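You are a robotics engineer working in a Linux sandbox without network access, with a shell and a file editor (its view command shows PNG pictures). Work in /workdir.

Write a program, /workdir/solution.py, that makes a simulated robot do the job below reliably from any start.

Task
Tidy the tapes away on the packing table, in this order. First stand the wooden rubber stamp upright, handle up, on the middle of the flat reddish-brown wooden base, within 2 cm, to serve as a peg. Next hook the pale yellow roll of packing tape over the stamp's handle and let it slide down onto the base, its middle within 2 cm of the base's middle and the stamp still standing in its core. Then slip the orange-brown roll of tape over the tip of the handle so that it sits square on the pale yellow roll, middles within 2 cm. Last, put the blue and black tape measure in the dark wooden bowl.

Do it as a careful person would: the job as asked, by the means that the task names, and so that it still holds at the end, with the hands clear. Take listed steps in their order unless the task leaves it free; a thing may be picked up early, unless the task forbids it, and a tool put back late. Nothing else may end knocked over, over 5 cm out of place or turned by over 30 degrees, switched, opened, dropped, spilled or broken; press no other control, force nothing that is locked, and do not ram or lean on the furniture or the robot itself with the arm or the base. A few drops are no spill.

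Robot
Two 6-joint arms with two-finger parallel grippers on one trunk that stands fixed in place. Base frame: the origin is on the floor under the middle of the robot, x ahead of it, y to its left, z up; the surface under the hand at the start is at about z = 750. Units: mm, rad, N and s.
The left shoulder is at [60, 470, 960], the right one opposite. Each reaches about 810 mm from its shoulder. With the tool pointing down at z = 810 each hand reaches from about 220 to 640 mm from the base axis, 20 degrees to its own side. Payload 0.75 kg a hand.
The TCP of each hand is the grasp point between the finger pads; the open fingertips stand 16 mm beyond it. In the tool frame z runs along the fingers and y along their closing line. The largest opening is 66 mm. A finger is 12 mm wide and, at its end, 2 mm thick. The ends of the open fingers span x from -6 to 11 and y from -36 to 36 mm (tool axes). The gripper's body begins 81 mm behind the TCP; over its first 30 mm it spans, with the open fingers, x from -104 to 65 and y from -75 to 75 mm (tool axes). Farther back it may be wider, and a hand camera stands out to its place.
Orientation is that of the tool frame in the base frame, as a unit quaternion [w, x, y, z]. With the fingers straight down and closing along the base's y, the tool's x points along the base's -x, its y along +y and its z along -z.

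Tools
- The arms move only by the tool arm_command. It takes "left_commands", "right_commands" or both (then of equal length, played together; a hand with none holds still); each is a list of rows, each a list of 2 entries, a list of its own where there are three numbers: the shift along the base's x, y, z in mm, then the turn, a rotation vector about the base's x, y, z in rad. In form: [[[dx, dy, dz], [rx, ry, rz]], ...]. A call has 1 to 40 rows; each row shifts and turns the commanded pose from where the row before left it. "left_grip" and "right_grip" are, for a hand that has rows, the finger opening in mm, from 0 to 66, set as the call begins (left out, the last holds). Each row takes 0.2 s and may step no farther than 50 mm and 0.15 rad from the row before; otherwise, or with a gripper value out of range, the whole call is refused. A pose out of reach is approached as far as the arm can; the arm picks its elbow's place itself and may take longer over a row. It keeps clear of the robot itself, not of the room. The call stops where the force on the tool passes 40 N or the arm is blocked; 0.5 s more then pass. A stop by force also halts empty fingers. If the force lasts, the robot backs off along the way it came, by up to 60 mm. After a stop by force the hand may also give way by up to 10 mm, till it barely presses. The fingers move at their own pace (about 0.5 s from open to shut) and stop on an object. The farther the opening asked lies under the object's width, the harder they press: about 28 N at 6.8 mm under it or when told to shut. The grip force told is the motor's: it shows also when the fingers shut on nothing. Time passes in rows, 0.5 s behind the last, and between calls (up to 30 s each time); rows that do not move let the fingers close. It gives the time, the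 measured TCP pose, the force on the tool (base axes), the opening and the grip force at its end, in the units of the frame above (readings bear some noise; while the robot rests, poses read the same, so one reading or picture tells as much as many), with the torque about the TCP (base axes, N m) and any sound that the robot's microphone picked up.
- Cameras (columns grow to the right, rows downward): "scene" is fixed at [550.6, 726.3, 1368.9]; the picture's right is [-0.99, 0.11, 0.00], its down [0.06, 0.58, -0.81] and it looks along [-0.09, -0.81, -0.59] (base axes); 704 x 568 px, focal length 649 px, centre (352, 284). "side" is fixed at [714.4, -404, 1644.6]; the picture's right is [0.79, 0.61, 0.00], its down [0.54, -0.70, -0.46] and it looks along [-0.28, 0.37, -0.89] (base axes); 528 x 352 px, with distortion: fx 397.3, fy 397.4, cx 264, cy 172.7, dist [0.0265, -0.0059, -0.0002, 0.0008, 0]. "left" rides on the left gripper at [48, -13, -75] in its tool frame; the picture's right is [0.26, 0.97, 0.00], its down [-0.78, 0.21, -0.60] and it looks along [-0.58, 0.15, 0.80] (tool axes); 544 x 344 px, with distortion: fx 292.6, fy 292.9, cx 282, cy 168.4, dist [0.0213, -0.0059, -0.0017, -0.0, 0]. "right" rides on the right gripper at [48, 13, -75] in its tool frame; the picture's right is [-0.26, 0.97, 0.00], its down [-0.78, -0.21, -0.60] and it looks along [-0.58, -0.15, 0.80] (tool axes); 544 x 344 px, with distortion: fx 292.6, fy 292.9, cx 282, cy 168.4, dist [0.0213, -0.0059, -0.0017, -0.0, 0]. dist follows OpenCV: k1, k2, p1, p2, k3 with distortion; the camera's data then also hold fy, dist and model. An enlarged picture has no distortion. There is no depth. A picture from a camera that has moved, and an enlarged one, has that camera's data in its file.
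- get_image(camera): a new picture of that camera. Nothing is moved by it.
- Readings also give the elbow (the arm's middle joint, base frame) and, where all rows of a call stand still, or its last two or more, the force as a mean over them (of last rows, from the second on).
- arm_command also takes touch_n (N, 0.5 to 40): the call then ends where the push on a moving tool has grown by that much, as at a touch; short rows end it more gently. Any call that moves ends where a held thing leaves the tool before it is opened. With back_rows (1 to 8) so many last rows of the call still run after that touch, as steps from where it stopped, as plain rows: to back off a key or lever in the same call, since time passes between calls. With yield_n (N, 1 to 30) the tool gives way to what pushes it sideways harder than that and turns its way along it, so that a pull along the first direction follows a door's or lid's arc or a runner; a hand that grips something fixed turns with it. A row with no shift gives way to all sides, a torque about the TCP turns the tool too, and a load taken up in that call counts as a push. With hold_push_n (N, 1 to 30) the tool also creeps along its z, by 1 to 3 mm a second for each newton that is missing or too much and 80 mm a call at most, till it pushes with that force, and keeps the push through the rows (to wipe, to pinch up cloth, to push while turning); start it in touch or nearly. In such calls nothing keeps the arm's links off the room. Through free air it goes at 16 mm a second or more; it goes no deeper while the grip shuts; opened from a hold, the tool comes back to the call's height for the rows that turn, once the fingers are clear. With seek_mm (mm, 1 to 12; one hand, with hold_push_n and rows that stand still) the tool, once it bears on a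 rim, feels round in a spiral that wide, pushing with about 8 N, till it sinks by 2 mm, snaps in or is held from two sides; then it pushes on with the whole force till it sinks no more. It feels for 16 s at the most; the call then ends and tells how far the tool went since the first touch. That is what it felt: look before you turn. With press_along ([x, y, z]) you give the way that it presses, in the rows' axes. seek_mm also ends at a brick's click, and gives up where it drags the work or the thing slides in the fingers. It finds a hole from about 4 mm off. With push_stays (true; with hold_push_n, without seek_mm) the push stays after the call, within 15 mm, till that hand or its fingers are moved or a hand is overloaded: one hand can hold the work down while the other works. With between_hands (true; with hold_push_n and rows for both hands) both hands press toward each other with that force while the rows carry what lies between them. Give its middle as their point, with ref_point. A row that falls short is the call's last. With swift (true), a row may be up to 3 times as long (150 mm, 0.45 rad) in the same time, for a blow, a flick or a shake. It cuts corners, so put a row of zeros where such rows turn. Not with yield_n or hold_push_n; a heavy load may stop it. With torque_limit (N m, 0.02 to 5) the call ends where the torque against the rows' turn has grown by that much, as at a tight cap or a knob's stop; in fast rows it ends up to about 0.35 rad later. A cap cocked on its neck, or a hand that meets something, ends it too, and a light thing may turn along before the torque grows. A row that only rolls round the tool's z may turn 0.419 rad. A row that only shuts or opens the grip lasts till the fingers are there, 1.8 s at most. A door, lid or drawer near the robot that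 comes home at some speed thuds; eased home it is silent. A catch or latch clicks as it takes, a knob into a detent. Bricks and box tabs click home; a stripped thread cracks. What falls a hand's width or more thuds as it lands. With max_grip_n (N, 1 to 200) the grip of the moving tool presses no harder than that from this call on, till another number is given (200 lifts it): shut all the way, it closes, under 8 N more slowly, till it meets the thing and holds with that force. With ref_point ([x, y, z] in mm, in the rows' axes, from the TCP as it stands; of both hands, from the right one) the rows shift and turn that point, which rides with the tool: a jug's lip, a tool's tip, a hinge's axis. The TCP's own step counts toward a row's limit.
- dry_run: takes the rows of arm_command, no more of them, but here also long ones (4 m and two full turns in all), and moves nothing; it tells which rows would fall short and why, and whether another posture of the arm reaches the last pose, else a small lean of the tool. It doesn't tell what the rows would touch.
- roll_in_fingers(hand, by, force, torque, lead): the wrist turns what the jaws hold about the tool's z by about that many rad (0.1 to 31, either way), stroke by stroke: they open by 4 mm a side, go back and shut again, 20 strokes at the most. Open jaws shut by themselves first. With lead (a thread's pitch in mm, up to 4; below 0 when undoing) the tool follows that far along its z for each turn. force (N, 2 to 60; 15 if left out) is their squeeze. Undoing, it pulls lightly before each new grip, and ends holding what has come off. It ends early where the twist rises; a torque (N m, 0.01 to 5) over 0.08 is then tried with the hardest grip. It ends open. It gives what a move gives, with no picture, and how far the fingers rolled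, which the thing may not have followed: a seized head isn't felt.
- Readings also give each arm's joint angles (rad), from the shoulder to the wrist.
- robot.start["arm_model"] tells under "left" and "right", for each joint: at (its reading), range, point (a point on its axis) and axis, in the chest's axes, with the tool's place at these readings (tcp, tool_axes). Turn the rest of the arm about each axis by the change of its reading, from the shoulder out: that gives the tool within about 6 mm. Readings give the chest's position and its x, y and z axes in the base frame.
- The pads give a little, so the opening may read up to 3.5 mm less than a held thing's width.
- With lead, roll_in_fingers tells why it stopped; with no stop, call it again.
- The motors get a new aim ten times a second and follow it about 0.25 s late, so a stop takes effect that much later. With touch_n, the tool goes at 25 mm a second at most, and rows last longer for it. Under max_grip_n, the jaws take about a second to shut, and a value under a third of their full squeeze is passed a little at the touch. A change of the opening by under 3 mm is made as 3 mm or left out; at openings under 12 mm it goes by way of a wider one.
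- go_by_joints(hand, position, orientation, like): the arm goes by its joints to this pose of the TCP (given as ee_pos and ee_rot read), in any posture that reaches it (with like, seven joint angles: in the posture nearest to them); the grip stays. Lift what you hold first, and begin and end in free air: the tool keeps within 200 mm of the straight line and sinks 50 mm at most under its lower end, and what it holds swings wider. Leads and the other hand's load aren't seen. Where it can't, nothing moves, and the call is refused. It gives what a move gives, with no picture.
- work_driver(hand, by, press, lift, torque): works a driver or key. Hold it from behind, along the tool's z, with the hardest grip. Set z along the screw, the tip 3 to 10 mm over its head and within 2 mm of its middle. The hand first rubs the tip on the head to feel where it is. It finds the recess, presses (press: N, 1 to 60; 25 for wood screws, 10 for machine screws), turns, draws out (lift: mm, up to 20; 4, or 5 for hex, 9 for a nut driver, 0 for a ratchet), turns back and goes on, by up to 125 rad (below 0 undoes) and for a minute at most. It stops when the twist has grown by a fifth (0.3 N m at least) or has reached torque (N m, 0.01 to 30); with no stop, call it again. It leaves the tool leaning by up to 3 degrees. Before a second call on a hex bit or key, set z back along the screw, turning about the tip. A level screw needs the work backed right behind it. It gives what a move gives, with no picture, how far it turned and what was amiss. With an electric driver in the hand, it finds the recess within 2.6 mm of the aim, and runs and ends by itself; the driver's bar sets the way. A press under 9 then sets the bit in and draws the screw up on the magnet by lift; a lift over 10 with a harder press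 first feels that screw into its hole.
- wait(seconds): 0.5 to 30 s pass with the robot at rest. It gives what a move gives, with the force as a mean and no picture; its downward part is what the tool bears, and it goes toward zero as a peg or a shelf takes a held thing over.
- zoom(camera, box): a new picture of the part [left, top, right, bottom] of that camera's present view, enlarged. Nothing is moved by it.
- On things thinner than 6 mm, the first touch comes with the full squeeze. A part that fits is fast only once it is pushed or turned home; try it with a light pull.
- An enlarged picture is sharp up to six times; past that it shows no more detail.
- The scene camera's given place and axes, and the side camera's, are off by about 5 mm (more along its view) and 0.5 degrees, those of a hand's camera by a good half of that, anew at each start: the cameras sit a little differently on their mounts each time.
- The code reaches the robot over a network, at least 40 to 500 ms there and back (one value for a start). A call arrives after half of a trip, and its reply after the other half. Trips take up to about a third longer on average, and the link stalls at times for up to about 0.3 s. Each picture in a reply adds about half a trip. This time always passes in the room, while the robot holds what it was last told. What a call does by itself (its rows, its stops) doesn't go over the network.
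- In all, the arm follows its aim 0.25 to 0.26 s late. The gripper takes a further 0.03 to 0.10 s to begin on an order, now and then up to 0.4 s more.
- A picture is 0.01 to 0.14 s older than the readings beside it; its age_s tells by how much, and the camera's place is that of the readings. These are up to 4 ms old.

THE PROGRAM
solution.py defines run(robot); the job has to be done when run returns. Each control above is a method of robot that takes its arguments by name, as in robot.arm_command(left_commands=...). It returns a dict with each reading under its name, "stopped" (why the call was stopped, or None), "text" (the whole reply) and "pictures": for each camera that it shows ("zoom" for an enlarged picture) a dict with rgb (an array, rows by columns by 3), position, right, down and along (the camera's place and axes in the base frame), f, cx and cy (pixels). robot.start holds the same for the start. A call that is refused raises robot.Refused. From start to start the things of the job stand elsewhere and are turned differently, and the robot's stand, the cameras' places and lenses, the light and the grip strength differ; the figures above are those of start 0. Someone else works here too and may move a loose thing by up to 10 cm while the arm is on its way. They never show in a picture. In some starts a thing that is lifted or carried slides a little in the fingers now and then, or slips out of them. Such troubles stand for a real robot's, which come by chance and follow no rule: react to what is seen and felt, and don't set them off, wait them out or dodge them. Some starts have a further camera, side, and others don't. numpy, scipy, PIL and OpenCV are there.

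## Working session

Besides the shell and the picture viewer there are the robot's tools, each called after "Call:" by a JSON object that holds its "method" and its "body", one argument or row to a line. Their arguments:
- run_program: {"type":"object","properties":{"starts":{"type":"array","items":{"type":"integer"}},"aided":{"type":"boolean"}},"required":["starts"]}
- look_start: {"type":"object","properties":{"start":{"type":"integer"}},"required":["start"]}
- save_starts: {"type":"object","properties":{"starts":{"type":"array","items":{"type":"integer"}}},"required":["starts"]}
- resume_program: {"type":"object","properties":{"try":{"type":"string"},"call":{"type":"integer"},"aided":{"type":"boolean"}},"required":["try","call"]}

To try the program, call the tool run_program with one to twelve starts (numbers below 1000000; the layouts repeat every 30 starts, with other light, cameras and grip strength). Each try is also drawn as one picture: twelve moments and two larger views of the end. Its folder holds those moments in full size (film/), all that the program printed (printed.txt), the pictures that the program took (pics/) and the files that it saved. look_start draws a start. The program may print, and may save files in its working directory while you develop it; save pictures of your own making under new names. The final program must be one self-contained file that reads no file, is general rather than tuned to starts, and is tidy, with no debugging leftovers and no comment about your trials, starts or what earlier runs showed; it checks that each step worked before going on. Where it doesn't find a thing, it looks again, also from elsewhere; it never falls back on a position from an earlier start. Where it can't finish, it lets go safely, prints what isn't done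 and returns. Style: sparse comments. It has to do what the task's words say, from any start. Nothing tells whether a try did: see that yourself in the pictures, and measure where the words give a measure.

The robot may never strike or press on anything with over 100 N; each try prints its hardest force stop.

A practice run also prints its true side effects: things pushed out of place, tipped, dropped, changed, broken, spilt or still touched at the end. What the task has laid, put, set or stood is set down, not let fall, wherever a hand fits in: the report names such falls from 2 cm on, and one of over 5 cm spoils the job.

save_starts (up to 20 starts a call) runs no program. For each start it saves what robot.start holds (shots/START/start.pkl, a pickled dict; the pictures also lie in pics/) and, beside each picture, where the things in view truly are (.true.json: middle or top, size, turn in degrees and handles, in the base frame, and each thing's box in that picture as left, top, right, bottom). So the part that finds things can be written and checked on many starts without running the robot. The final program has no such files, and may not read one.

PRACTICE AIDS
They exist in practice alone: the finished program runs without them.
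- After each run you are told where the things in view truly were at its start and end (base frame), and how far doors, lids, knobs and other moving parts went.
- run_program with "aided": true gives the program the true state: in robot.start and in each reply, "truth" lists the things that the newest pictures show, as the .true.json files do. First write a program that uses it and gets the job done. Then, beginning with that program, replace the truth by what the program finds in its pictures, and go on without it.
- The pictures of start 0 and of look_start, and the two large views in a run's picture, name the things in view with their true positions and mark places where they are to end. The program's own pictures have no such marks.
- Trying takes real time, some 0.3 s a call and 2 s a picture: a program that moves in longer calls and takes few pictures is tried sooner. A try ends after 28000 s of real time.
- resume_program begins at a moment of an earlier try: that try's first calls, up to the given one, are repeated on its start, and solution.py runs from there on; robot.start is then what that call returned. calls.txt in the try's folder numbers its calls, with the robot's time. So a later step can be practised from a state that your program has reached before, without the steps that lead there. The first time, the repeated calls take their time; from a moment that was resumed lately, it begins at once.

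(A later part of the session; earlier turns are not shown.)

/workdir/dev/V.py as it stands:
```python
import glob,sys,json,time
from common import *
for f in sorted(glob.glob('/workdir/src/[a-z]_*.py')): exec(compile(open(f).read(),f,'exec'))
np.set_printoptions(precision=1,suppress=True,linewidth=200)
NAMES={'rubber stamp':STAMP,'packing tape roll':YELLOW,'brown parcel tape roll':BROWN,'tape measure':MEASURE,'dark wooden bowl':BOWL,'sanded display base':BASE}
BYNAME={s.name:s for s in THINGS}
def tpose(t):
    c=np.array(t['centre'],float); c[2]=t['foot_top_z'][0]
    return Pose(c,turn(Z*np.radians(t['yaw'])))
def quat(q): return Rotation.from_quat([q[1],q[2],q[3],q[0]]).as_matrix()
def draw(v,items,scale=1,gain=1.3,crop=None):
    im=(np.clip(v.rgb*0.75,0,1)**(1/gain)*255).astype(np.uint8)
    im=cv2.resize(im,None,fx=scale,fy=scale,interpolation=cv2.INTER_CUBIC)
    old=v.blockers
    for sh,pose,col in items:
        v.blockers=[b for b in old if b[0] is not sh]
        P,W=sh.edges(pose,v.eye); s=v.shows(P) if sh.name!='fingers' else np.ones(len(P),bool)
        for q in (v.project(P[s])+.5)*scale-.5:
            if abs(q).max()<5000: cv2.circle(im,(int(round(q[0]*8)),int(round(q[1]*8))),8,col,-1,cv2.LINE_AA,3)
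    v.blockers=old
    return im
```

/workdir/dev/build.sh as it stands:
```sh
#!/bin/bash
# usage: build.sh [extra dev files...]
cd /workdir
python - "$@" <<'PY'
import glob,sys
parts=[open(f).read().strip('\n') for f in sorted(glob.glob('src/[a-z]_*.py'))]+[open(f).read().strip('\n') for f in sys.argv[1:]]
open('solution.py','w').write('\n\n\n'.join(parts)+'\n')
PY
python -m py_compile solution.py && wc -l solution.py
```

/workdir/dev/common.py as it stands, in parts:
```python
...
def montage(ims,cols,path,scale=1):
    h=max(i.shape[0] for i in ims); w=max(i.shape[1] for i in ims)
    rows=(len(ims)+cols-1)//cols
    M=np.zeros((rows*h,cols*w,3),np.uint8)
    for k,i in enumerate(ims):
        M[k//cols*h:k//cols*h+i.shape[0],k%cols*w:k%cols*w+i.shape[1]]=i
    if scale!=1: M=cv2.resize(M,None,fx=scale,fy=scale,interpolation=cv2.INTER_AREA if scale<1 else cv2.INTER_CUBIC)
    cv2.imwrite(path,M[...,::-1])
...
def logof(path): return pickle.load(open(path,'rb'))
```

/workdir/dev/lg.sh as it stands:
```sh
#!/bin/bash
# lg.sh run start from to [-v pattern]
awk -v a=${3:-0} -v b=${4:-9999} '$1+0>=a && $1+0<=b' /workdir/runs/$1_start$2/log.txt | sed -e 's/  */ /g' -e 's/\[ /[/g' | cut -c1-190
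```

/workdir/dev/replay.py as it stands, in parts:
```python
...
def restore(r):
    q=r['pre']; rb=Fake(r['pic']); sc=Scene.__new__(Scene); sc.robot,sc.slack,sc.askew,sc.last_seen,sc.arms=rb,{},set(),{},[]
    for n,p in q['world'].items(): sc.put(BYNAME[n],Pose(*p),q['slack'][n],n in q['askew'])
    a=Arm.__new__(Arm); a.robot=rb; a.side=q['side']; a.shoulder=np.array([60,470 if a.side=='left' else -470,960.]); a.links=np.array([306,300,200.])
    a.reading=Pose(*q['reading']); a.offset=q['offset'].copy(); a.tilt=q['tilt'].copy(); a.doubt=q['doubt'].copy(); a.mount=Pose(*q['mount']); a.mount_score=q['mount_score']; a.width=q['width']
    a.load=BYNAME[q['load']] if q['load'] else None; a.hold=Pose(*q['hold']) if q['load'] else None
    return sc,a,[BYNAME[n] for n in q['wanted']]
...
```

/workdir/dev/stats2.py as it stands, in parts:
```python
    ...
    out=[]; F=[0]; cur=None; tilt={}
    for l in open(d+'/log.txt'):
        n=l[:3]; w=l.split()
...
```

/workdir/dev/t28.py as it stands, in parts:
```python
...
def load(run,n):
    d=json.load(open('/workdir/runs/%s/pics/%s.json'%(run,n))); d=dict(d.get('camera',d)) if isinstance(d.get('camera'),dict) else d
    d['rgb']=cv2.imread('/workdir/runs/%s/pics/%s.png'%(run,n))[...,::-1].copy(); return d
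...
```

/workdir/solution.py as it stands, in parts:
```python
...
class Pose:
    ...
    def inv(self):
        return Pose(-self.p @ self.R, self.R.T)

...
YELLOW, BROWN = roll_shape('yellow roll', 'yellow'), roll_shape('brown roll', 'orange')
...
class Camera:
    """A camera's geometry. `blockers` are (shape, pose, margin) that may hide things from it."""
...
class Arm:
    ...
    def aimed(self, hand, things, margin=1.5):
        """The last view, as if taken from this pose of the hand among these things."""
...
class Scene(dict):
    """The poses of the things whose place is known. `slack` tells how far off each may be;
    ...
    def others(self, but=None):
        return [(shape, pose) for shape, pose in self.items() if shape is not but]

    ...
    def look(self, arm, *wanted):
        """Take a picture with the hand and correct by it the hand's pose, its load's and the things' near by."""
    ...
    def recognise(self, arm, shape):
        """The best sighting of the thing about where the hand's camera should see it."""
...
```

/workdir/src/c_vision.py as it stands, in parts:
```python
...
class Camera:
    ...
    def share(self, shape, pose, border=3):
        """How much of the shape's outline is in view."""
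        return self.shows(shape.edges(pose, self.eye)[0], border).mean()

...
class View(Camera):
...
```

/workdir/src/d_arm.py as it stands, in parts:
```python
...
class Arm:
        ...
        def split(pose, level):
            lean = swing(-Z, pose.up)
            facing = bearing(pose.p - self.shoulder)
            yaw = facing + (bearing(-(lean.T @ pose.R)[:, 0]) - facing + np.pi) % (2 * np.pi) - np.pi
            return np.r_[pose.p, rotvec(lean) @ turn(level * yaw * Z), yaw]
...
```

Call:
{"method": "run_program", "body": {
  "starts": [2022,2023,2024,2025,2026,2027,2028,2029,2030,2031,2032,2033]
}}

```text
start 2022: the program ran to its end; ended at 261 s after 128 calls; force stops 0; side effects: none; picture: runs/031_start2022/film.png
truly, at the start (base frame, mm): rubber stamp middle [367.0, -271.0, 789.0], turned 90.0 degrees; sanded display base middle [436.0, -34.0, 760.0], turned -25.0 degrees; packing tape roll middle [496.0, -214.0, 774.0], turned 103.0 degrees; brown parcel tape roll middle [408.0, 121.0, 774.0], turned -84.0 degrees; tape measure middle [409.0, 405.0, 783.0], turned -44.0 degrees; wood bowl top [468.0, 264.0, 757.0], turned -93.0 degrees; dark wooden bowl middle [468.0, 264.0, 778.0], turned -93.0 degrees; dark red pen middle [627.0, 13.0, 757.0], turned 78.0 degrees
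truly, at the end (base frame, mm): rubber stamp middle [435.0, -36.0, 809.0], turned 180.0 degrees; sanded display base middle [436.0, -34.0, 760.0], turned -25.0 degrees; packing tape roll middle [437.0, -33.0, 794.0], turned 129.0 degrees; brown parcel tape roll middle [438.0, -27.0, 842.0], turned -32.0 degrees; tape measure middle [468.0, 264.0, 801.0], turned -30.0 degrees; wood bowl top [468.0, 264.0, 757.0], turned -93.0 degrees; dark wooden bowl middle [468.0, 264.0, 778.0], turned -93.0 degrees
Trying again: the brown roll is not where it was.
All done.

start 2023: the program ran to its end; ended at 320 s after 142 calls; force stops 0; side effects: none; picture: runs/031_start2023/film.png
truly, at the start (base frame, mm): rubber stamp middle [327.0, -337.0, 789.0], turned 90.0 degrees; sanded display base middle [389.0, -8.0, 760.0], turned -84.0 degrees; packing tape roll middle [386.0, -129.0, 774.0], turned 11.0 degrees; brown parcel tape roll middle [326.0, 129.0, 774.0], turned -140.0 degrees; tape measure middle [296.0, 378.0, 783.0], turned -162.0 degrees; wood bowl top [561.0, 415.0, 757.0], turned -26.0 degrees; dark wooden bowl middle [561.0, 415.0, 778.0], turned -26.0 degrees; dark red pen middle [577.0, 63.0, 757.0], turned 78.0 degrees; white wrapping sheet middle [697.0, -119.0, 751.0], its own corners [[767.0, -358.0, 751.0], [886.0, 45.0, 751.0], [627.0, 121.0, 752.0], [508.0, -282.0, 750.0]], 100% lying open; carving wrapped in paper middle [625.0, -363.0, 766.0], turned 174.0 degrees; white wrapping sheet middle [706.0, -128.0, 751.0], its own corners [[786.0, -364.0, 751.0], [888.0, 43.0, 751.0], [626.0, 109.0, 751.0], [524.0, -299.0, 750.0]], 100% lying open
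truly, at the end (base frame, mm): rubber stamp middle [389.0, -11.0, 809.0], turned 31.0 degrees; sanded display base middle [389.0, -8.0, 760.0], turned -84.0 degrees; packing tape roll middle [391.0, -11.0, 794.0], turned 1.0 degrees; brown parcel tape roll middle [389.0, -10.0, 842.0], turned -61.0 degrees; tape measure middle [560.0, 414.0, 801.0], turned 50.0 degrees; dark wooden bowl middle [560.0, 414.0, 778.0], turned -25.0 degrees
Trying again: the right arm stopped in row 7 (right hand): the held thing left the tool; the commanded pose is now the measured one.
All done.

start 2024: the program ran to its end; ended at 316 s after 129 calls; force stops 0; side effects: none; picture: runs/031_start2024/film.png
truly, at the start (base frame, mm): rubber stamp middle [413.0, -346.0, 789.0], turned 90.0 degrees; sanded display base middle [389.0, -95.0, 760.0], turned 0.0 degrees; packing tape roll middle [395.0, -227.0, 774.0], turned 88.0 degrees; brown parcel tape roll middle [334.0, 125.0, 774.0], turned 136.0 degrees; tape measure middle [414.0, 287.0, 783.0], turned 119.0 degrees; wood bowl top [599.0, 309.0, 757.0], turned -15.0 degrees; dark wooden bowl middle [599.0, 309.0, 778.0], turned -15.0 degrees; dark red pen middle [627.0, 13.0, 757.0], turned 78.0 degrees
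truly, at the end (base frame, mm): rubber stamp middle [387.0, -99.0, 809.0], turned 120.0 degrees; sanded display base middle [389.0, -95.0, 760.0], turned 0.0 degrees; packing tape roll middle [390.0, -96.0, 794.0], turned 17.0 degrees; brown parcel tape roll middle [389.0, -100.0, 842.0], turned -177.0 degrees; tape measure middle [598.0, 309.0, 801.0], turned 32.0 degrees; wood bowl top [599.0, 309.0, 757.0], turned -15.0 degrees; dark wooden bowl middle [599.0, 309.0, 778.0], turned -15.0 degrees
Trying again: the yellow roll has been lost from sight.
All done.

start 2025: the program ran to its end; ended at 280 s after 121 calls; force stops 0; side effects: none; picture: runs/031_start2025/film.png
truly, at the start (base frame, mm): rubber stamp middle [330.0, -243.0, 789.0], turned 90.0 degrees; sanded display base middle [308.0, -82.0, 760.0], turned 179.0 degrees; packing tape roll middle [412.0, -278.0, 774.0], turned -177.0 degrees; brown parcel tape roll middle [313.0, 106.0, 774.0], turned 157.0 degrees; tape measure middle [334.0, 260.0, 783.0], turned 37.0 degrees; wood bowl top [531.0, 166.0, 757.0], turned 137.0 degrees; dark wooden bowl middle [531.0, 166.0, 778.0], turned 137.0 degrees; dark red pen middle [577.0, 13.0, 757.0], turned 78.0 degrees
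truly, at the end (base frame, mm): rubber stamp middle [303.0, -83.0, 809.0], turned 165.0 degrees; sanded display base middle [308.0, -82.0, 760.0], turned 179.0 degrees; packing tape roll middle [303.0, -81.0, 794.0], turned -168.0 degrees; brown parcel tape roll middle [301.0, -83.0, 842.0], turned -150.0 degrees; tape measure middle [530.0, 166.0, 801.0], turned -158.0 degrees; wood bowl top [530.0, 166.0, 757.0], turned 137.0 degrees; carving wrapped in paper middle [624.0, -414.0, 766.0], turned 174.0 degrees
All done.

start 2026: the program ran to its end; ended at 293 s after 124 calls; force stops 0; side effects: none; picture: runs/031_start2026/film.png
truly, at the start (base frame, mm): rubber stamp middle [422.0, -376.0, 789.0], turned 90.0 degrees; sanded display base middle [464.0, -45.0, 760.0], turned 131.0 degrees; packing tape roll middle [393.0, -196.0, 774.0], turned 11.0 degrees; brown parcel tape roll middle [419.0, 109.0, 774.0], turned 148.0 degrees; tape measure middle [438.0, 241.0, 783.0], turned 144.0 degrees; wood bowl top [578.0, 235.0, 757.0], turned 150.0 degrees; dark wooden bowl middle [578.0, 235.0, 778.0], turned 150.0 degrees; dark red pen middle [627.0, 13.0, 757.0], turned 78.0 degrees
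truly, at the end (base frame, mm): rubber stamp middle [465.0, -44.0, 809.0], turned 45.0 degrees; sanded display base middle [464.0, -45.0, 760.0], turned 131.0 degrees; packing tape roll middle [469.0, -42.0, 794.0], turned -80.0 degrees; brown parcel tape roll middle [465.0, -45.0, 842.0], turned 45.0 degrees; tape measure middle [581.0, 234.0, 801.0], turned 26.0 degrees; wood bowl top [580.0, 234.0, 757.0], turned 150.0 degrees
All done.

start 2027: the program ran to its end; ended at 290 s after 134 calls; force stops 1, the hardest at 44 N; side effects: none; picture: runs/031_start2027/film.png
truly, at the start (base frame, mm): rubber stamp middle [462.0, -245.0, 789.0], turned 90.0 degrees; sanded display base middle [422.0, 3.0, 760.0], turned -103.0 degrees; packing tape roll middle [347.0, -176.0, 774.0], turned -103.0 degrees; brown parcel tape roll middle [433.0, 134.0, 774.0], turned 103.0 degrees; tape measure middle [419.0, 372.0, 783.0], turned -14.0 degrees; wood bowl top [554.0, 316.0, 757.0], turned 10.0 degrees; dark red pen middle [577.0, 63.0, 757.0], turned 78.0 degrees; dark wooden bowl middle [554.0, 316.0, 778.0], turned 10.0 degrees; white wrapping sheet middle [697.0, -119.0, 751.0], its own corners [[767.0, -359.0, 751.0], [886.0, 44.0, 751.0], [627.0, 121.0, 752.0], [508.0, -282.0, 750.0]], 100% lying open; white wrapping sheet middle [706.0, -128.0, 751.0], its own corners [[786.0, -364.0, 751.0], [888.0, 43.0, 751.0], [626.0, 108.0, 751.0], [524.0, -299.0, 750.0]], 100% lying open; white wrapping sheet middle [715.0, -122.0, 750.0], its own corners [[805.0, -355.0, 750.0], [889.0, 57.0, 750.0], [625.0, 111.0, 750.0], [541.0, -301.0, 750.0]], 100% lying open
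truly, at the end (base frame, mm): rubber stamp middle [424.0, 3.0, 809.0], turned 45.0 degrees; sanded display base middle [422.0, 3.0, 760.0], turned -103.0 degrees; packing tape roll middle [423.0, 6.0, 794.0], turned -163.0 degrees; brown parcel tape roll middle [422.0, 3.0, 842.0], turned 162.0 degrees; tape measure middle [554.0, 316.0, 802.0], turned -132.0 degrees; wood bowl top [554.0, 316.0, 757.0], turned 9.0 degrees; dark wooden bowl middle [554.0, 316.0, 778.0], turned 9.0 degrees
Trying again: the right arm stopped in row 5 (right hand): the force on the tool passed its limit at 44 N (the readings are from after the stop); the commanded pose is now the measured one.
Trying again: the yellow roll is not where it was.
All done.

start 2028: the program ran to its end; ended at 267 s after 123 calls; force stops 0; side effects: none; picture: runs/031_start2028/film.png
truly, at the start (base frame, mm): rubber stamp middle [536.0, -351.0, 789.0], turned 90.0 degrees; sanded display base middle [379.0, 44.0, 760.0], turned -136.0 degrees; packing tape roll middle [344.0, -197.0, 774.0], turned -14.0 degrees; brown parcel tape roll middle [432.0, 230.0, 774.0], turned -79.0 degrees; tape measure middle [409.0, 392.0, 783.0], turned -78.0 degrees; wood bowl top [603.0, 252.0, 757.0], turned -90.0 degrees
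truly, at the end (base frame, mm): rubber stamp middle [379.0, 43.0, 809.0], turned -166.0 degrees; sanded display base middle [379.0, 44.0, 760.0], turned -136.0 degrees; packing tape roll middle [379.0, 46.0, 794.0], turned -106.0 degrees; brown parcel tape roll middle [378.0, 49.0, 842.0], turned -75.0 degrees; tape measure middle [606.0, 252.0, 801.0], turned -20.0 degrees; wood bowl top [606.0, 253.0, 757.0], turned -92.0 degrees
All done.

start 2029: the program ran to its end; ended at 252 s after 121 calls; force stops 0; side effects: none; picture: runs/031_start2029/film.png
truly, at the start (base frame, mm): rubber stamp middle [470.0, -398.0, 789.0], turned 90.0 degrees; sanded display base middle [419.0, -14.0, 760.0], turned 67.0 degrees; packing tape roll middle [373.0, -244.0, 774.0], turned 74.0 degrees; brown parcel tape roll middle [457.0, 241.0, 774.0], turned -3.0 degrees; tape measure middle [315.0, 266.0, 783.0], turned -46.0 degrees; wood bowl top [622.0, 283.0, 757.0], turned -168.0 degrees; dark wooden bowl middle [622.0, 283.0, 778.0], turned -168.0 degrees; dark red pen middle [627.0, 13.0, 757.0], turned 78.0 degrees; carving wrapped in paper middle [674.0, -414.0, 766.0], turned 174.0 degrees
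truly, at the end (base frame, mm): rubber stamp middle [417.0, -17.0, 809.0], turned -165.0 degrees; sanded display base middle [419.0, -14.0, 760.0], turned 67.0 degrees; packing tape roll middle [416.0, -15.0, 794.0], turned -1.0 degrees; brown parcel tape roll middle [415.0, -13.0, 842.0], turned 48.0 degrees; tape measure middle [624.0, 283.0, 801.0], turned -165.0 degrees; wood bowl top [623.0, 283.0, 757.0], turned -168.0 degrees
All done.

start 2030: the program ran to its end; ended at 298 s after 129 calls; force stops 0; side effects: none; picture: runs/031_start2030/film.png
truly, at the start (base frame, mm): rubber stamp middle [386.0, -242.0, 789.0], turned 90.0 degrees; sanded display base middle [441.0, -55.0, 760.0], turned 94.0 degrees; packing tape roll middle [470.0, -180.0, 774.0], turned 90.0 degrees; brown parcel tape roll middle [343.0, 89.0, 774.0], turned 73.0 degrees; tape measure middle [482.0, 265.0, 783.0], turned 44.0 degrees; wood bowl top [623.0, 181.0, 757.0], turned -2.0 degrees; dark red pen middle [627.0, 13.0, 757.0], turned 78.0 degrees
truly, at the end (base frame, mm): rubber stamp middle [443.0, -56.0, 809.0], turned -179.0 degrees; sanded display base middle [441.0, -55.0, 760.0], turned 94.0 degrees; packing tape roll middle [446.0, -57.0, 794.0], turned 28.0 degrees; brown parcel tape roll middle [445.0, -58.0, 842.0], turned 121.0 degrees; tape measure middle [630.0, 179.0, 801.0], turned 166.0 degrees; wood bowl top [629.0, 179.0, 757.0], turned -3.0 degrees
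Trying again: the yellow roll has been lost from sight.
All done.

start 2031: the program ran to its end; ended at 260 s after 117 calls; force stops 0; side effects: none; picture: runs/031_start2031/film.png
truly, at the start (base frame, mm): rubber stamp middle [415.0, -264.0, 789.0], turned 90.0 degrees; sanded display base middle [351.0, 56.0, 760.0], turned 89.0 degrees; packing tape roll middle [316.0, -139.0, 774.0], turned -49.0 degrees; brown parcel tape roll middle [360.0, 178.0, 774.0], turned -74.0 degrees; tape measure middle [327.0, 476.0, 783.0], turned 99.0 degrees; wood bowl top [521.0, 277.0, 757.0], turned 179.0 degrees; dark wooden bowl middle [521.0, 277.0, 778.0], turned 179.0 degrees; dark red pen middle [577.0, 63.0, 757.0], turned 78.0 degrees; white wrapping sheet middle [697.0, -119.0, 751.0], its own corners [[767.0, -359.0, 751.0], [886.0, 44.0, 751.0], [627.0, 121.0, 752.0], [508.0, -282.0, 750.0]], 100% lying open
truly, at the end (base frame, mm): rubber stamp middle [354.0, 54.0, 809.0], turned -164.0 degrees; sanded display base middle [351.0, 56.0, 760.0], turned 89.0 degrees; packing tape roll middle [357.0, 56.0, 794.0], turned -142.0 degrees; brown parcel tape roll middle [358.0, 58.0, 842.0], turned -74.0 degrees; tape measure middle [521.0, 277.0, 801.0], turned 71.0 degrees; wood bowl top [521.0, 277.0, 757.0], turned 179.0 degrees; dark wooden bowl middle [521.0, 277.0, 778.0], turned 179.0 degrees
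All done.

start 2032: the program ran to its end; ended at 374 s after 144 calls; force stops 0; side effects: none; picture: runs/031_start2032/film.png
truly, at the start (base frame, mm): rubber stamp middle [483.0, -356.0, 789.0], turned 90.0 degrees; sanded display base middle [480.0, 62.0, 760.0], turned 178.0 degrees; packing tape roll middle [365.0, -196.0, 774.0], turned 116.0 degrees; brown parcel tape roll middle [333.0, 155.0, 774.0], turned 139.0 degrees; tape measure middle [447.0, 417.0, 783.0], turned -169.0 degrees; wood bowl top [591.0, 248.0, 757.0], turned -78.0 degrees; dark wooden bowl middle [591.0, 248.0, 778.0], turned -78.0 degrees; dark red pen middle [627.0, 63.0, 757.0], turned 78.0 degrees
truly, at the end (base frame, mm): rubber stamp middle [480.0, 62.0, 809.0], turned 29.0 degrees; sanded display base middle [480.0, 62.0, 760.0], turned 178.0 degrees; packing tape roll middle [480.0, 63.0, 794.0], turned -11.0 degrees; brown parcel tape roll middle [482.0, 70.0, 842.0], turned -147.0 degrees; tape measure middle [593.0, 247.0, 801.0], turned 27.0 degrees; wood bowl top [593.0, 247.0, 757.0], turned -79.0 degrees
Trying again: the right arm stopped in row 1 (right hand): the held thing left the tool; the commanded pose is now the measured one.
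All done.

start 2033: the program ran to its end; ended at 264 s after 125 calls; force stops 0; side effects: none; picture: runs/031_start2033/film.png
truly, at the start (base frame, mm): rubber stamp middle [442.0, -390.0, 789.0], turned 90.0 degrees; sanded display base middle [357.0, 2.0, 760.0], turned -64.0 degrees; packing tape roll middle [368.0, -188.0, 774.0], turned -25.0 degrees; brown parcel tape roll middle [347.0, 163.0, 774.0], turned 90.0 degrees; tape measure middle [450.0, 364.0, 783.0], turned 25.0 degrees; wood bowl top [543.0, 168.0, 757.0], turned 6.0 degrees; dark wooden bowl middle [543.0, 168.0, 778.0], turned 6.0 degrees; dark red pen middle [577.0, 13.0, 757.0], turned 78.0 degrees; white wrapping sheet middle [697.0, -169.0, 751.0], its own corners [[767.0, -408.0, 751.0], [886.0, -5.0, 751.0], [627.0, 71.0, 752.0], [508.0, -332.0, 750.0]], 100% lying open; white wrapping sheet middle [706.0, -178.0, 751.0], its own corners [[786.0, -414.0, 751.0], [888.0, -7.0, 751.0], [626.0, 59.0, 751.0], [524.0, -349.0, 750.0]], 100% lying open
truly, at the end (base frame, mm): rubber stamp middle [355.0, -2.0, 809.0], turned -149.0 degrees; sanded display base middle [357.0, 2.0, 760.0], turned -64.0 degrees; packing tape roll middle [358.0, -1.0, 794.0], turned -73.0 degrees; brown parcel tape roll middle [356.0, 3.0, 842.0], turned 145.0 degrees; tape measure middle [541.0, 170.0, 801.0], turned -171.0 degrees; wood bowl top [540.0, 170.0, 757.0], turned 9.0 degrees; carving wrapped in paper middle [625.0, -413.0, 766.0], turned 174.0 degrees
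All done.
```

```bash
cd /workdir/runs/031_start2027; grep -n -i "stopp" calls.txt | cut -c1-250; sed -n 25,60p calls.txt | cut -c1-200; ls pics | head -40; ls film
```

```text
25 74.6 s arm_command
26 76.7 s arm_command
27 78.1 s arm_command
28 80.6 s arm_command
29 80.6 s get_image
30 84.2 s arm_command
31 88.0 s arm_command
32 89.0 s arm_command
33 89.0 s get_image
34 92.1 s arm_command
35 94.7 s arm_command
36 95.8 s arm_command
37 95.8 s get_image
38 103.8 s arm_command
39 105.7 s arm_command
40 107.0 s arm_command
41 108.6 s arm_command
42 111.0 s arm_command
43 113.8 s arm_command
44 113.9 s get_image
45 118.1 s arm_command
46 119.5 s arm_command
47 119.6 s get_image
48 122.6 s arm_command
49 125.4 s arm_command
50 126.4 s arm_command
51 126.4 s get_image
52 129.7 s arm_command
53 131.1 s arm_command
54 132.6 s arm_command
55 132.7 s get_image
56 135.7 s arm_command
57 139.2 s arm_command
58 139.3 s get_image
59 142.4 s arm_command
60 144.0 s arm_command
000_left.json
000_left.png
000_right.json
000_right.png
000_scene.json
000_scene.png
000_side.json
000_side.png
006_right.json
006_right.png
011_right.json
011_right.png
017_right.json
017_right.png
022_right.json
022_right.png
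026_right.json
026_right.png
028_right.json
028_right.png
037_right.json
037_right.png
042_right.json
042_right.png
047_right.json
047_right.png
056_right.json
056_right.png
060_right.json
060_right.png
065_right.json
065_right.png
070_right.json
070_right.png
073_right.json
073_right.png
077_right.json
077_right.png
080_right.json
080_right.png
00_0s.png
01_46s.png
02_60s.png
03_78s.png
04_104s.png
05_118s.png
06_142s.png
07_161s.png
08_199s.png
09_234s.png
10_265s.png
11_290s.png
```

View /workdir/runs/031_start2027/film.png

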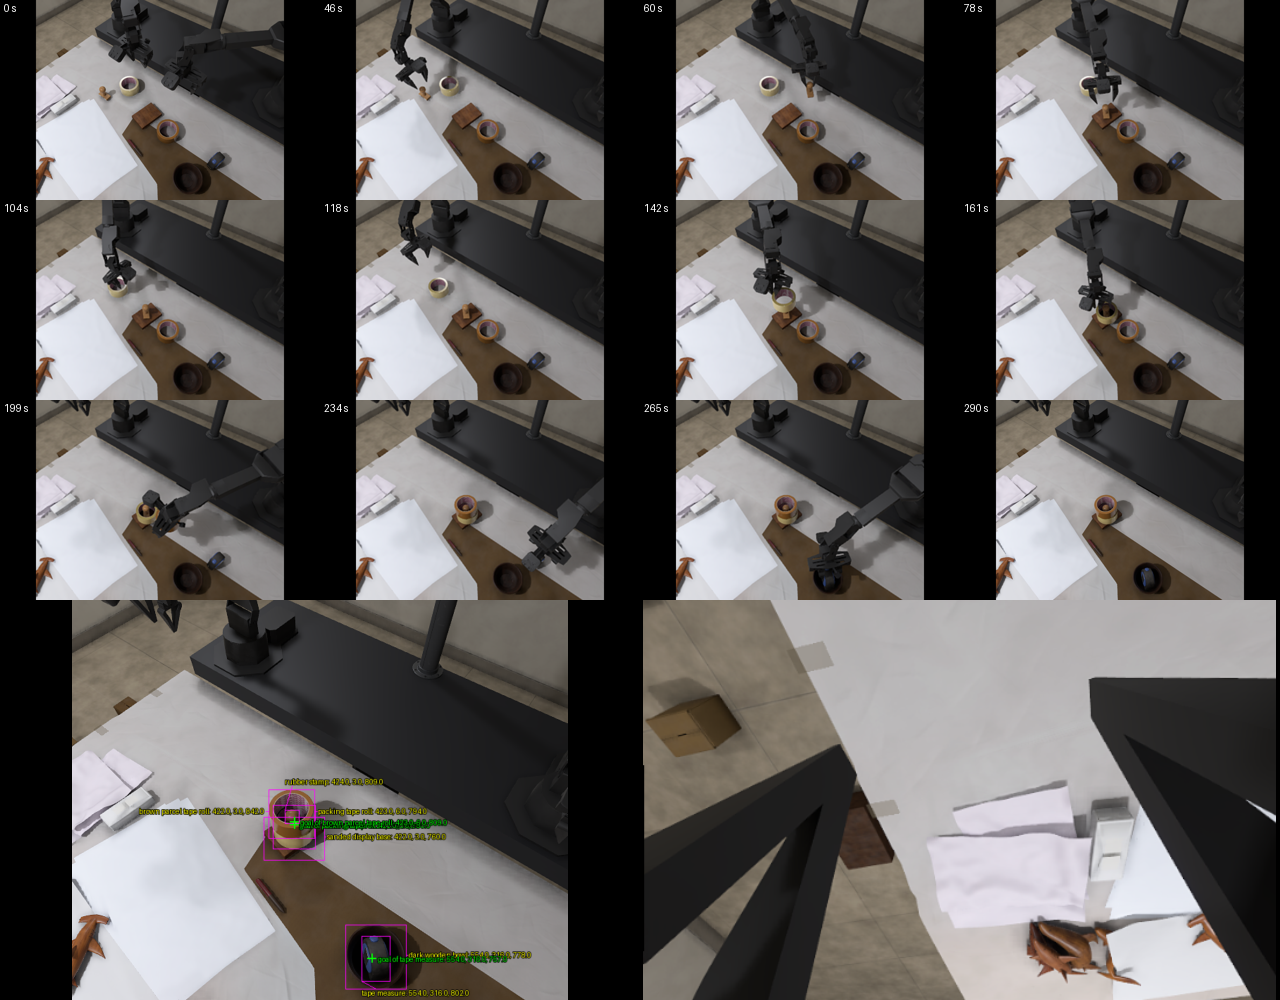

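```bash
cd /workdir/runs/031_start2027; ls pics | grep png | tr '\n' ' '; python - <<'E'
import cv2,numpy as np,json
ims=[cv2.imread('pics/%s_right.png'%n) for n in ('026','028','037','042')]
f=[cv2.resize(cv2.imread('film/%s.png'%n),(426,344)) for n in ('03_78s','04_104s','05_118s')]
top=np.hstack(ims[:2]); mid=np.hstack(ims[2:]); bot=cv2.resize(np.hstack(f),(1088,293))
cv2.imwrite('/workdir/dev/a.png',np.vstack([top,mid,bot]))
for n in ('026','028','037','042'):
    d=json.load(open('pics/%s_right.json'%n)); print(n,np.round(d['position']),np.round(d['along'],2))
E
```

```text
000_left.png 000_right.png 000_scene.png 000_side.png 006_right.png 011_right.png 017_right.png 022_right.png 026_right.png 028_right.png 037_right.png 042_right.png 047_right.png 056_right.png 060_right.png 065_right.png 070_right.png 073_right.png 077_right.png 080_right.png 093_right.png 099_left.png 104_left.png 108_left.png 112_left.png 115_left.png 118_left.png 126_left.png 130_left.png 135_left.png 139_left.png 143_left.png 146_left.png 149_left.png 158_left.png 161_scene.png 026 [365. -43. 900.] [ 0.68  0.5  -0.54]
028 [362. -44. 896.] [ 0.68  0.5  -0.54]
037 [ 253. -123.  952.] [ 0.68  0.52 -0.52]
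042 [ 352. -394.  946.] [ 0.12  0.68 -0.72]
```

View /workdir/dev/a.png

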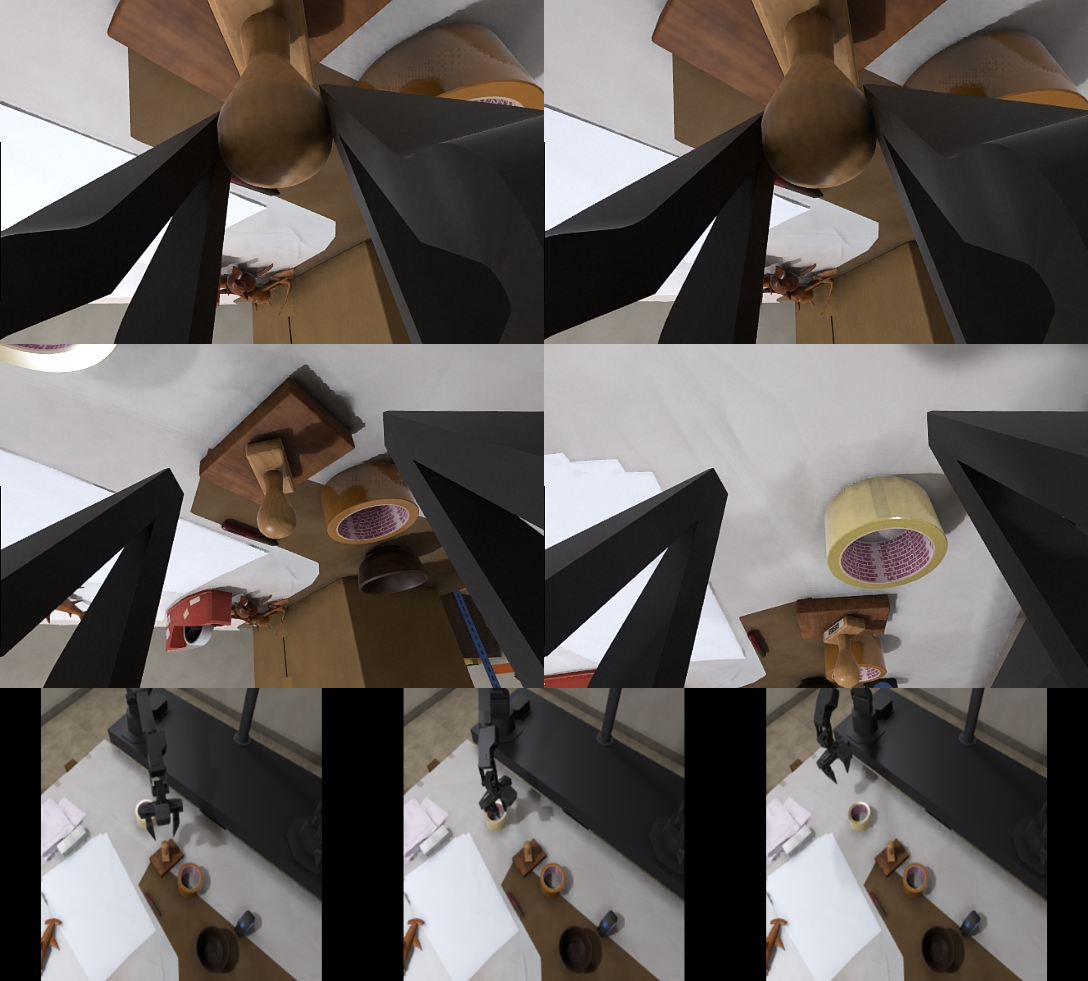

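```bash
cd /workdir/runs/031_start2027; python - <<'E'
import cv2,numpy as np,json
N=('042','047','056','060')
ims=[cv2.imread('pics/%s_right.png'%n) for n in N]
cv2.imwrite('/workdir/dev/a.png',np.vstack([np.hstack(ims[:2]),np.hstack(ims[2:])]))
for n in N:
    d=json.load(open('pics/%s_right.json'%n)); print(n,np.round(d['position']),np.round(d['along'],2))
E
```

```text
042 [ 352. -394.  946.] [ 0.12  0.68 -0.72]
047 [ 377. -232.  895.] [ 0.13  0.69 -0.71]
056 [ 347. -395.  943.] [ 0.11  0.69 -0.71]
060 [ 346. -425.  943.] [ 0.27  0.65 -0.71]
```

View /workdir/dev/a.png

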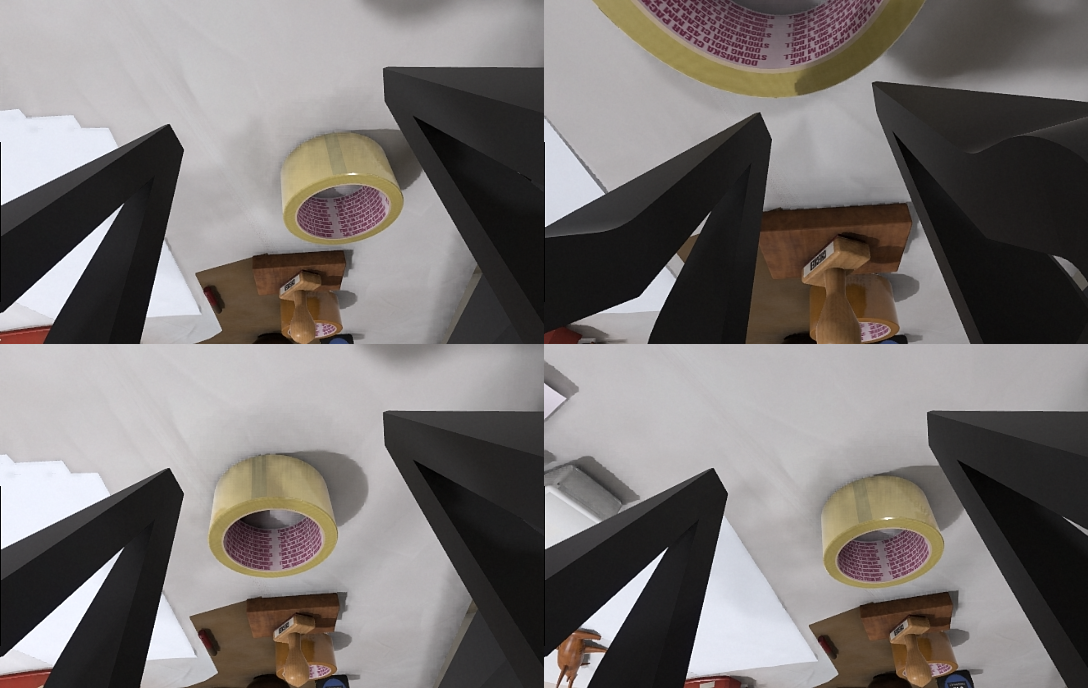

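```bash
cd /workdir/dev; cat > t37.py <<'E'
from replay import *
import collections
S=collections.defaultdict(list)
for run in sys.argv[1:]:
  for d in sorted(glob.glob('/workdir/runs/%s_start*'%run)):
    L=logof(d+'/log.pkl')
    for i,r in enumerate(L):
        if not r['side'] or r['load'] or r['pre']['load'] or i+1>=len(L) or not L[i+1]['side']: continue
        nx=L[i+1]
        if not nx['pre']['load']: continue
        sh=BYNAME[nx['pre']['load']]
        if sh.name not in r['pre']['world']: continue
        sc,a,w=restore(r); a.view=View(r['pic']); share=sc.share(a,sh)
        S[sh.name].append((round(float(share),2),sh.name in r['found'],d.split('/')[-1]))
for k,v in S.items():
    sh=np.array([x[0] for x in v]); print(k,len(v),'share pct',np.percentile(sh,[0,10,50,90]).round(2).tolist(),'not found',[(x[0],x[2]) for x in v if not x[1]])
E
OMP_NUM_THREADS=1 timeout 560 python t37.py 021 022 027 028 029
```

```text
stamp 56 share pct [0.2, 0.26, 0.53, 0.8] not found []
yellow roll 57 share pct [0.3, 0.32, 0.38, 0.43] not found []
brown roll 58 share pct [0.29, 0.32, 0.38, 0.42] not found []
tape measure 59 share pct [0.36, 0.47, 0.98, 1.0] not found []
```

```bash
cd /workdir; dev/build.sh dev/x_debug.py
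```

```text
1553 solution.py
```

Call:
{"method": "run_program", "body": {
  "starts": [2027],
  "aided": true
}}

```text
start 2027: the program ran to its end; ended at 272 s after 138 calls; force stops 0; side effects: none; picture: runs/032_start2027/film.png
truly, at the start (base frame, mm): rubber stamp middle [462.0, -245.0, 789.0], turned 90.0 degrees; sanded display base middle [422.0, 3.0, 760.0], turned -103.0 degrees; packing tape roll middle [347.0, -176.0, 774.0], turned -103.0 degrees; brown parcel tape roll middle [433.0, 134.0, 774.0], turned 103.0 degrees; tape measure middle [419.0, 372.0, 783.0], turned -14.0 degrees; wood bowl top [554.0, 316.0, 757.0], turned 10.0 degrees; dark red pen middle [577.0, 63.0, 757.0], turned 78.0 degrees; dark wooden bowl middle [554.0, 316.0, 778.0], turned 10.0 degrees; white wrapping sheet middle [697.0, -119.0, 751.0], its own corners [[767.0, -359.0, 751.0], [886.0, 44.0, 751.0], [627.0, 121.0, 752.0], [508.0, -282.0, 750.0]], 100% lying open; white wrapping sheet middle [706.0, -128.0, 751.0], its own corners [[786.0, -364.0, 751.0], [888.0, 43.0, 751.0], [626.0, 108.0, 751.0], [524.0, -299.0, 750.0]], 100% lying open; white wrapping sheet middle [715.0, -122.0, 750.0], its own corners [[805.0, -355.0, 750.0], [889.0, 57.0, 750.0], [625.0, 111.0, 750.0], [541.0, -301.0, 750.0]], 100% lying open
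truly, at the end (base frame, mm): rubber stamp middle [424.0, 3.0, 809.0], turned 46.0 degrees; sanded display base middle [422.0, 3.0, 760.0], turned -103.0 degrees; packing tape roll middle [425.0, 3.0, 794.0], turned -177.0 degrees; brown parcel tape roll middle [424.0, 3.0, 842.0], turned 170.0 degrees; tape measure middle [554.0, 316.0, 801.0], turned -134.0 degrees; wood bowl top [553.0, 316.0, 757.0], turned 10.0 degrees; dark wooden bowl middle [553.0, 316.0, 778.0], turned 10.0 degrees
Trying again: the left arm stopped in row 5 (left hand): the held thing left the tool; the commanded pose is now the measured one.
All done.
```

```bash
cd /workdir/dev; ./lg.sh 032 2027 28 52
```

```text
028 mv r 3 [0 0 0] -> [423. 2.4 888.6] F [0 -1 -8] w 65.9 
029 mv r 9 [-111 -84 -1] -> [313.7 -78.7 902.2] F [9 13 -4] w 65.9 
030 #7 base 0.94/0.86/0.93 stamp 0.82/0.91/1.00 | dtilt [-0.3 0.4 -0.1] doff [-1.3 -0.5 0.1]
030 world base [425 4 760] bowl [558 320 778] yello [348 -178 774] brown [435 135 774] tape [415 367 784] stamp [425 1 809]
030 PICK yellow roll
031 mv r 3 [0 0 0] -> [313.2 -79. 902.3] F [7 11 -4] w 65.9 
032 mv r 15 [46 -258 -25] -> [360.7 -333.5 893.6] F [0 2 3] w 65.9 
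033 mv r 2 [1 1 -17] -> [362.1 -334.5 877.6] F [3 -1 6] w 65.9 
034 #8 yello 0.83/0.98/1.00 | dtilt [-0.3 0.2 -0.3] doff [1. 0.3 -2.1]
035 mv r 3 [0 0 0] -> [361.6 -334.4 876.1] F [2 0 5] w 34.9 
036 mv r 10 [31 159 -30] -> [389.4 -178.1 842. ] F [-11 -10 0] w 34.9 
037 mv r 2 [-3 -2 -17] -> [387.5 -176.5 828. ] F [2 2 6] w 34.9 
038 #9 base 0.96/0.93/0.73 yello 0.90/0.93/0.28 stamp 0.75/0.80/0.83 | dtilt [-0. 0.1 -1.2] doff [-1.4 1.3 1.9]
039 mv r 5 [3 -1 -36] -> [390.1 -176.9 791. ] F [1 2 6] w 34.9 
040 mv r 3 [0 0 0] -> [390.1 -177.1 790.7] F [4 3 8] w 11.9 
041 mv r 5 [7 5 48] -> [391.7 -177.3 818.6] F [1 2 -11] w 11.9 
041 TRUE yello [348, -177, 802] yaw -103 tilt 0 foot 778
042 #10 stamp 0.86/0.75/0.31 | dtilt [-0.4 -0.1 0. ] doff [-0.2 0.1 0.9]
042 load [6.8 43.5 16.5] d [0.8 -0.4 -1.9] tilt 1.7 0.90/0.58/0.15 REL dist 194 err [1.3 1.3 2. ] true tilt 0
042 PLACE right stamp
043 mv r 7 [-2 -2 97] -> [393.3 -176.7 914.6] F [0 1 -10] w 11.9 
043 TRUE yello [349, -176, 898] yaw -102 tilt 0 foot 874
044 mv r 18 [8 98 -14] -> [404.1 -79.4 915.9] F [-11 -16 -5] w 11.9 
044 TRUE yello [390, -38, 897] yaw -178 tilt 2 foot 871
045 #11 stamp 0.80/0.90/0.70 | dtilt [0.9 -0.2 0.2] doff [-1.2 0.6 -3.1]
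045 load [5.4 43.3 18.3] d [-1.4 -0.2 1.8] tilt 2.1 0.88/0.50/0.15 REL dist 49 err [1.3 -1.1 -1.2] true tilt 2
046 mv r 4 [35 35 6] -> [436.9 -42.8 921.2] F [-16 -20 -5] w 11.9 
046 TRUE yello [422, -1, 904] yaw -175 tilt 1 foot 880
047 mv r 4 [1 -3 -42] -> [439.3 -44.8 884.1] F [1 3 4] w 11.9 
047 TRUE yello [425, -3, 867] yaw -176 tilt 1 foot 842
048 #12 stamp 0.93/0.56/0.24 | dtilt [-0.1 0. 0.2] doff [1.3 -0.8 0. ]
048 load [5.5 43.3 18. ] d [0.1 -0. -0.3] tilt 0.1 0.92/0.45/0.16 REL dist 4 err [-0.2 -0.7 -1.3] true tilt 1
049 mv r 2 [-3 7 3] -> [436.7 -40.8 881.7] F [-15 -19 -2] w 11.9 
049 TRUE yello [422, 1, 864] yaw -176 tilt 0 foot 840
049 HOOK right
050 mv r 7 [-6 -15 -21] -> [426.1 -55.4 841.2] F [13 16 -6] w 11.9 
050 TRUE yello [416, -12, 832] yaw -177 tilt 14 foot 792
051 #13 stamp 0.82/0.43/0.41 | dtilt [0.4 -0.1 -0.1] doff [1.1 -0.8 1.7]
051 load [6.2 43.2 17.4] d [0.7 -0.1 -0.7] tilt 13.4 0.90/0.59/0.13 REL dist 14 err [0.3 0.7 -0.5] true tilt 14
052 mv r 2 [-4 1 -26] -> [427.4 -54. 839.4] F [2 0 4] w 11.9 
052 TRUE yello [418, -10, 830] yaw -178 tilt 15 foot 789
```

```bash
cd /workdir; cp dev/solution_v030.py solution.py; cd dev; cat V.py | head -30; cat > t38.py <<'E'
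from replay import *
from PIL import Image
L=logof('/workdir/runs/032_start2027/log.pkl'); r=dict(L[9])
def load(n):
    d=json.load(open('/workdir/runs/031_start2027/pics/%s_right.json'%n)); p=dict(r['pic']); p['rgb']=np.array(Image.open('/workdir/runs/031_start2027/pics/%s_right.png'%n).convert('RGB'))
    for k in ('position','right','down','along'): p[k]=np.array(d[k])
    return p
nominal=Pose(*r['pre']['reading']).inv()@Camera(r['pic']).pose
r['pic']=load('047'); sc,a,w=restore(r); a.reading=Camera(r['pic']).pose@nominal.inv(); print(a.reading.p,r['pre']['reading'][0])
a.view=View(r['pic']); print('share',sc.share(a,YELLOW),sc[YELLOW].p)
s=sc.recognise(a,YELLOW); print('near',s.pose.p,s.outline,s.colour,s.in_view,s.match)
h0=Scene.hunt
def h(self,view,shape,*k):
    x=h0(self,view,shape,*k); print('hunt',x); return x
Scene.hunt=h
f=sc.look(a,YELLOW); print({k.name:(round(v.match,2),round(v.in_view,2)) for k,v in f.items()},sc[YELLOW].p)
a.aimed(a.hand,sc.others()); montage([draw(a.view,[(s_,p,(0,255,0)) for s_,p in sc.items()]+[(YELLOW,s.pose,(255,0,0))])],1,'a.png',1.4)
E
OMP_NUM_THREADS=1 python t38.py
```

```text
import glob,sys,json,time
from common import *
for f in sorted(glob.glob('/workdir/src/[a-z]_*.py')): exec(compile(open(f).read(),f,'exec'))
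np.set_printoptions(precision=1,suppress=True,linewidth=200)
NAMES={'rubber stamp':STAMP,'packing tape roll':YELLOW,'brown parcel tape roll':BROWN,'tape measure':MEASURE,'dark wooden bowl':BOWL,'sanded display base':BASE}
BYNAME={s.name:s for s in THINGS}
def tpose(t):
    c=np.array(t['centre'],float); c[2]=t['foot_top_z'][0]
    return Pose(c,turn(Z*np.radians(t['yaw'])))
def quat(q): return Rotation.from_quat([q[1],q[2],q[3],q[0]]).as_matrix()
def draw(v,items,scale=1,gain=1.3,crop=None):
    im=(np.clip(v.rgb*0.75,0,1)**(1/gain)*255).astype(np.uint8)
    im=cv2.resize(im,None,fx=scale,fy=scale,interpolation=cv2.INTER_CUBIC)
    old=v.blockers
    for sh,pose,col in items:
        v.blockers=[b for b in old if b[0] is not sh]
        P,W=sh.edges(pose,v.eye); s=v.shows(P) if sh.name!='fingers' else np.ones(len(P),bool)
        for q in (v.project(P[s])+.5)*scale-.5:
            if abs(q).max()<5000: cv2.circle(im,(int(round(q[0]*8)),int(round(q[1]*8))),8,col,-1,cv2.LINE_AA,3)
    v.blockers=old
    return im
[ 386.7 -172.7  828.1] [ 387.5 -176.5  828. ]
share 0.2844574780058651 [ 346.2 -177.7  750. ]
near [ 341.7 -173.8  752. ] 0.15763080536026752 0.45144027 0.20926425068014656 0.13445011130835338
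hunt 0
{'base': (np.float64(0.95), np.float64(0.71)), 'stamp': (np.float64(0.74), np.float64(0.85))} [ 346.2 -177.7  750. ]
```

```bash
cd /workdir/runs; for f in 02[1-9]_start*/log.txt 032*/log.txt; do awk -v f=$f '/PICK|PLACE|HOOK|INSPECT/{ph=$2" "$3" "$4; n0=$1+0} /TROUBLE/ && /left the tool|slipped|slid/{print f, ph, "+"($1-n0), last; } / mv /{last=$0}' $f; done | sed -e 's/  */ /g' -e 's/\/log.txt//' | cut -c1-130; grep -l "" 02[1-9]_start*/log.txt | wc -l
```

```text
021_start144 PLACE right stamp +1 041 mv r 7 [ -3 -2 101] -> [ 498.1 -224.7 910.3] F [0 1 0] w 0.0 stopped in row 6 (right hand): 
021_start144 PICK yellow roll +10 053 mv r 5 [ 8 4 51] -> [ 506.9 -278.4 820.5] F [5 2 0] w 0.0 stopped in row 5 (right hand): the
022_start220 PLACE left bowl +1 102 mv l 5 [-1 0 60] -> [337.7 334.6 886.4] F [ 4 -4 3] w 0.0 stopped in row 5 (left hand): the he
026_start317 PICK yellow roll +17 047 mv r 8 [ 4 3 72] -> [ 388.3 -177.7 863.4] F [-1 1 -8] w 20.6 
026_start317 PICK brown roll +18 098 mv l 8 [ 4 -2 77] -> [477.9 136.6 863. ] F [ 0 0 -9] w 20.7 
026_start317 PICK tape measure +20 149 mv l 8 [ 7 -1 70] -> [424.3 367. 874.7] F [ 0 0 -8] w 40.6 
026_start334 PICK yellow roll +12 040 mv r 5 [-1 -1 30] -> [ 370.7 -154.6 830.9] F [-2 -2 -1] w 0.0 stopped in row 5 (right hand):
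026_start334 PICK brown roll +19 095 mv l 8 [ 3 -2 77] -> [388.3 96.8 872.9] F [ 0 1 -9] w 20.5 
026_start334 PICK tape measure +18 143 mv l 8 [ 7 -1 74] -> [470.8 368.4 888.5] F [ 1 0 -9] w 40.6 
026_start351 PICK yellow roll +17 047 mv r 8 [ 6 5 74] -> [ 359.8 -126.5 869.3] F [ -1 -2 -10] w 20.8 
026_start351 PICK brown roll +19 100 mv l 8 [ 6 -5 73] -> [394.9 201.7 865.3] F [-2 0 -9] w 21.1 
026_start351 PICK tape measure +18 149 mv l 8 [ 5 -1 63] -> [333.7 473. 885.7] F [ 0 2 -12] w 40.7 
027_start406 PICK yellow roll +11 039 mv r 5 [ 8 4 50] -> [ 438.8 -202.5 821.2] F [-1 -2 0] w 0.0 stopped in row 5 (right hand): t
027_start406 PICK yellow roll +10 055 mv r 5 [ 8 4 50] -> [ 442. -204. 823.] F [-2 -3 -1] w 0.0 stopped in row 5 (right hand): the
027_start410 PICK tape measure +16 104 mv l 8 [ 2 0 62] -> [487.2 262.5 883.1] F [ -3 1 -10] w 40.7 
028_start455 PLACE right yellow +1 086 mv r 7 [ -2 -3 101] -> [449.7 41.7 900.3] F [-1 -1 0] w 0.0 stopped in row 6 (right hand): 
028_start455 PLACE left bowl +1 134 mv l 5 [-1 0 60] -> [341.6 360.2 878.3] F [-3 2 -1] w 0.0 stopped in row 4 (left hand): the he
028_start459 PICK brown roll +11 082 mv r 5 [ 4 8 57] -> [336.2 8.2 820.6] F [-2 -4 -9] w 2.5 
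028_start462 PICK yellow roll +11 040 mv r 5 [ 8 5 51] -> [ 490.6 -252.7 823.2] F [8 3 1] w 0.0 stopped in row 5 (right hand): the
032_start2027 PICK brown roll +12 074 mv l 5 [ 8 -4 55] -> [479.4 134.4 826.7] F [0 0 0] w 0.0 stopped in row 5 (left hand): the h
63
```

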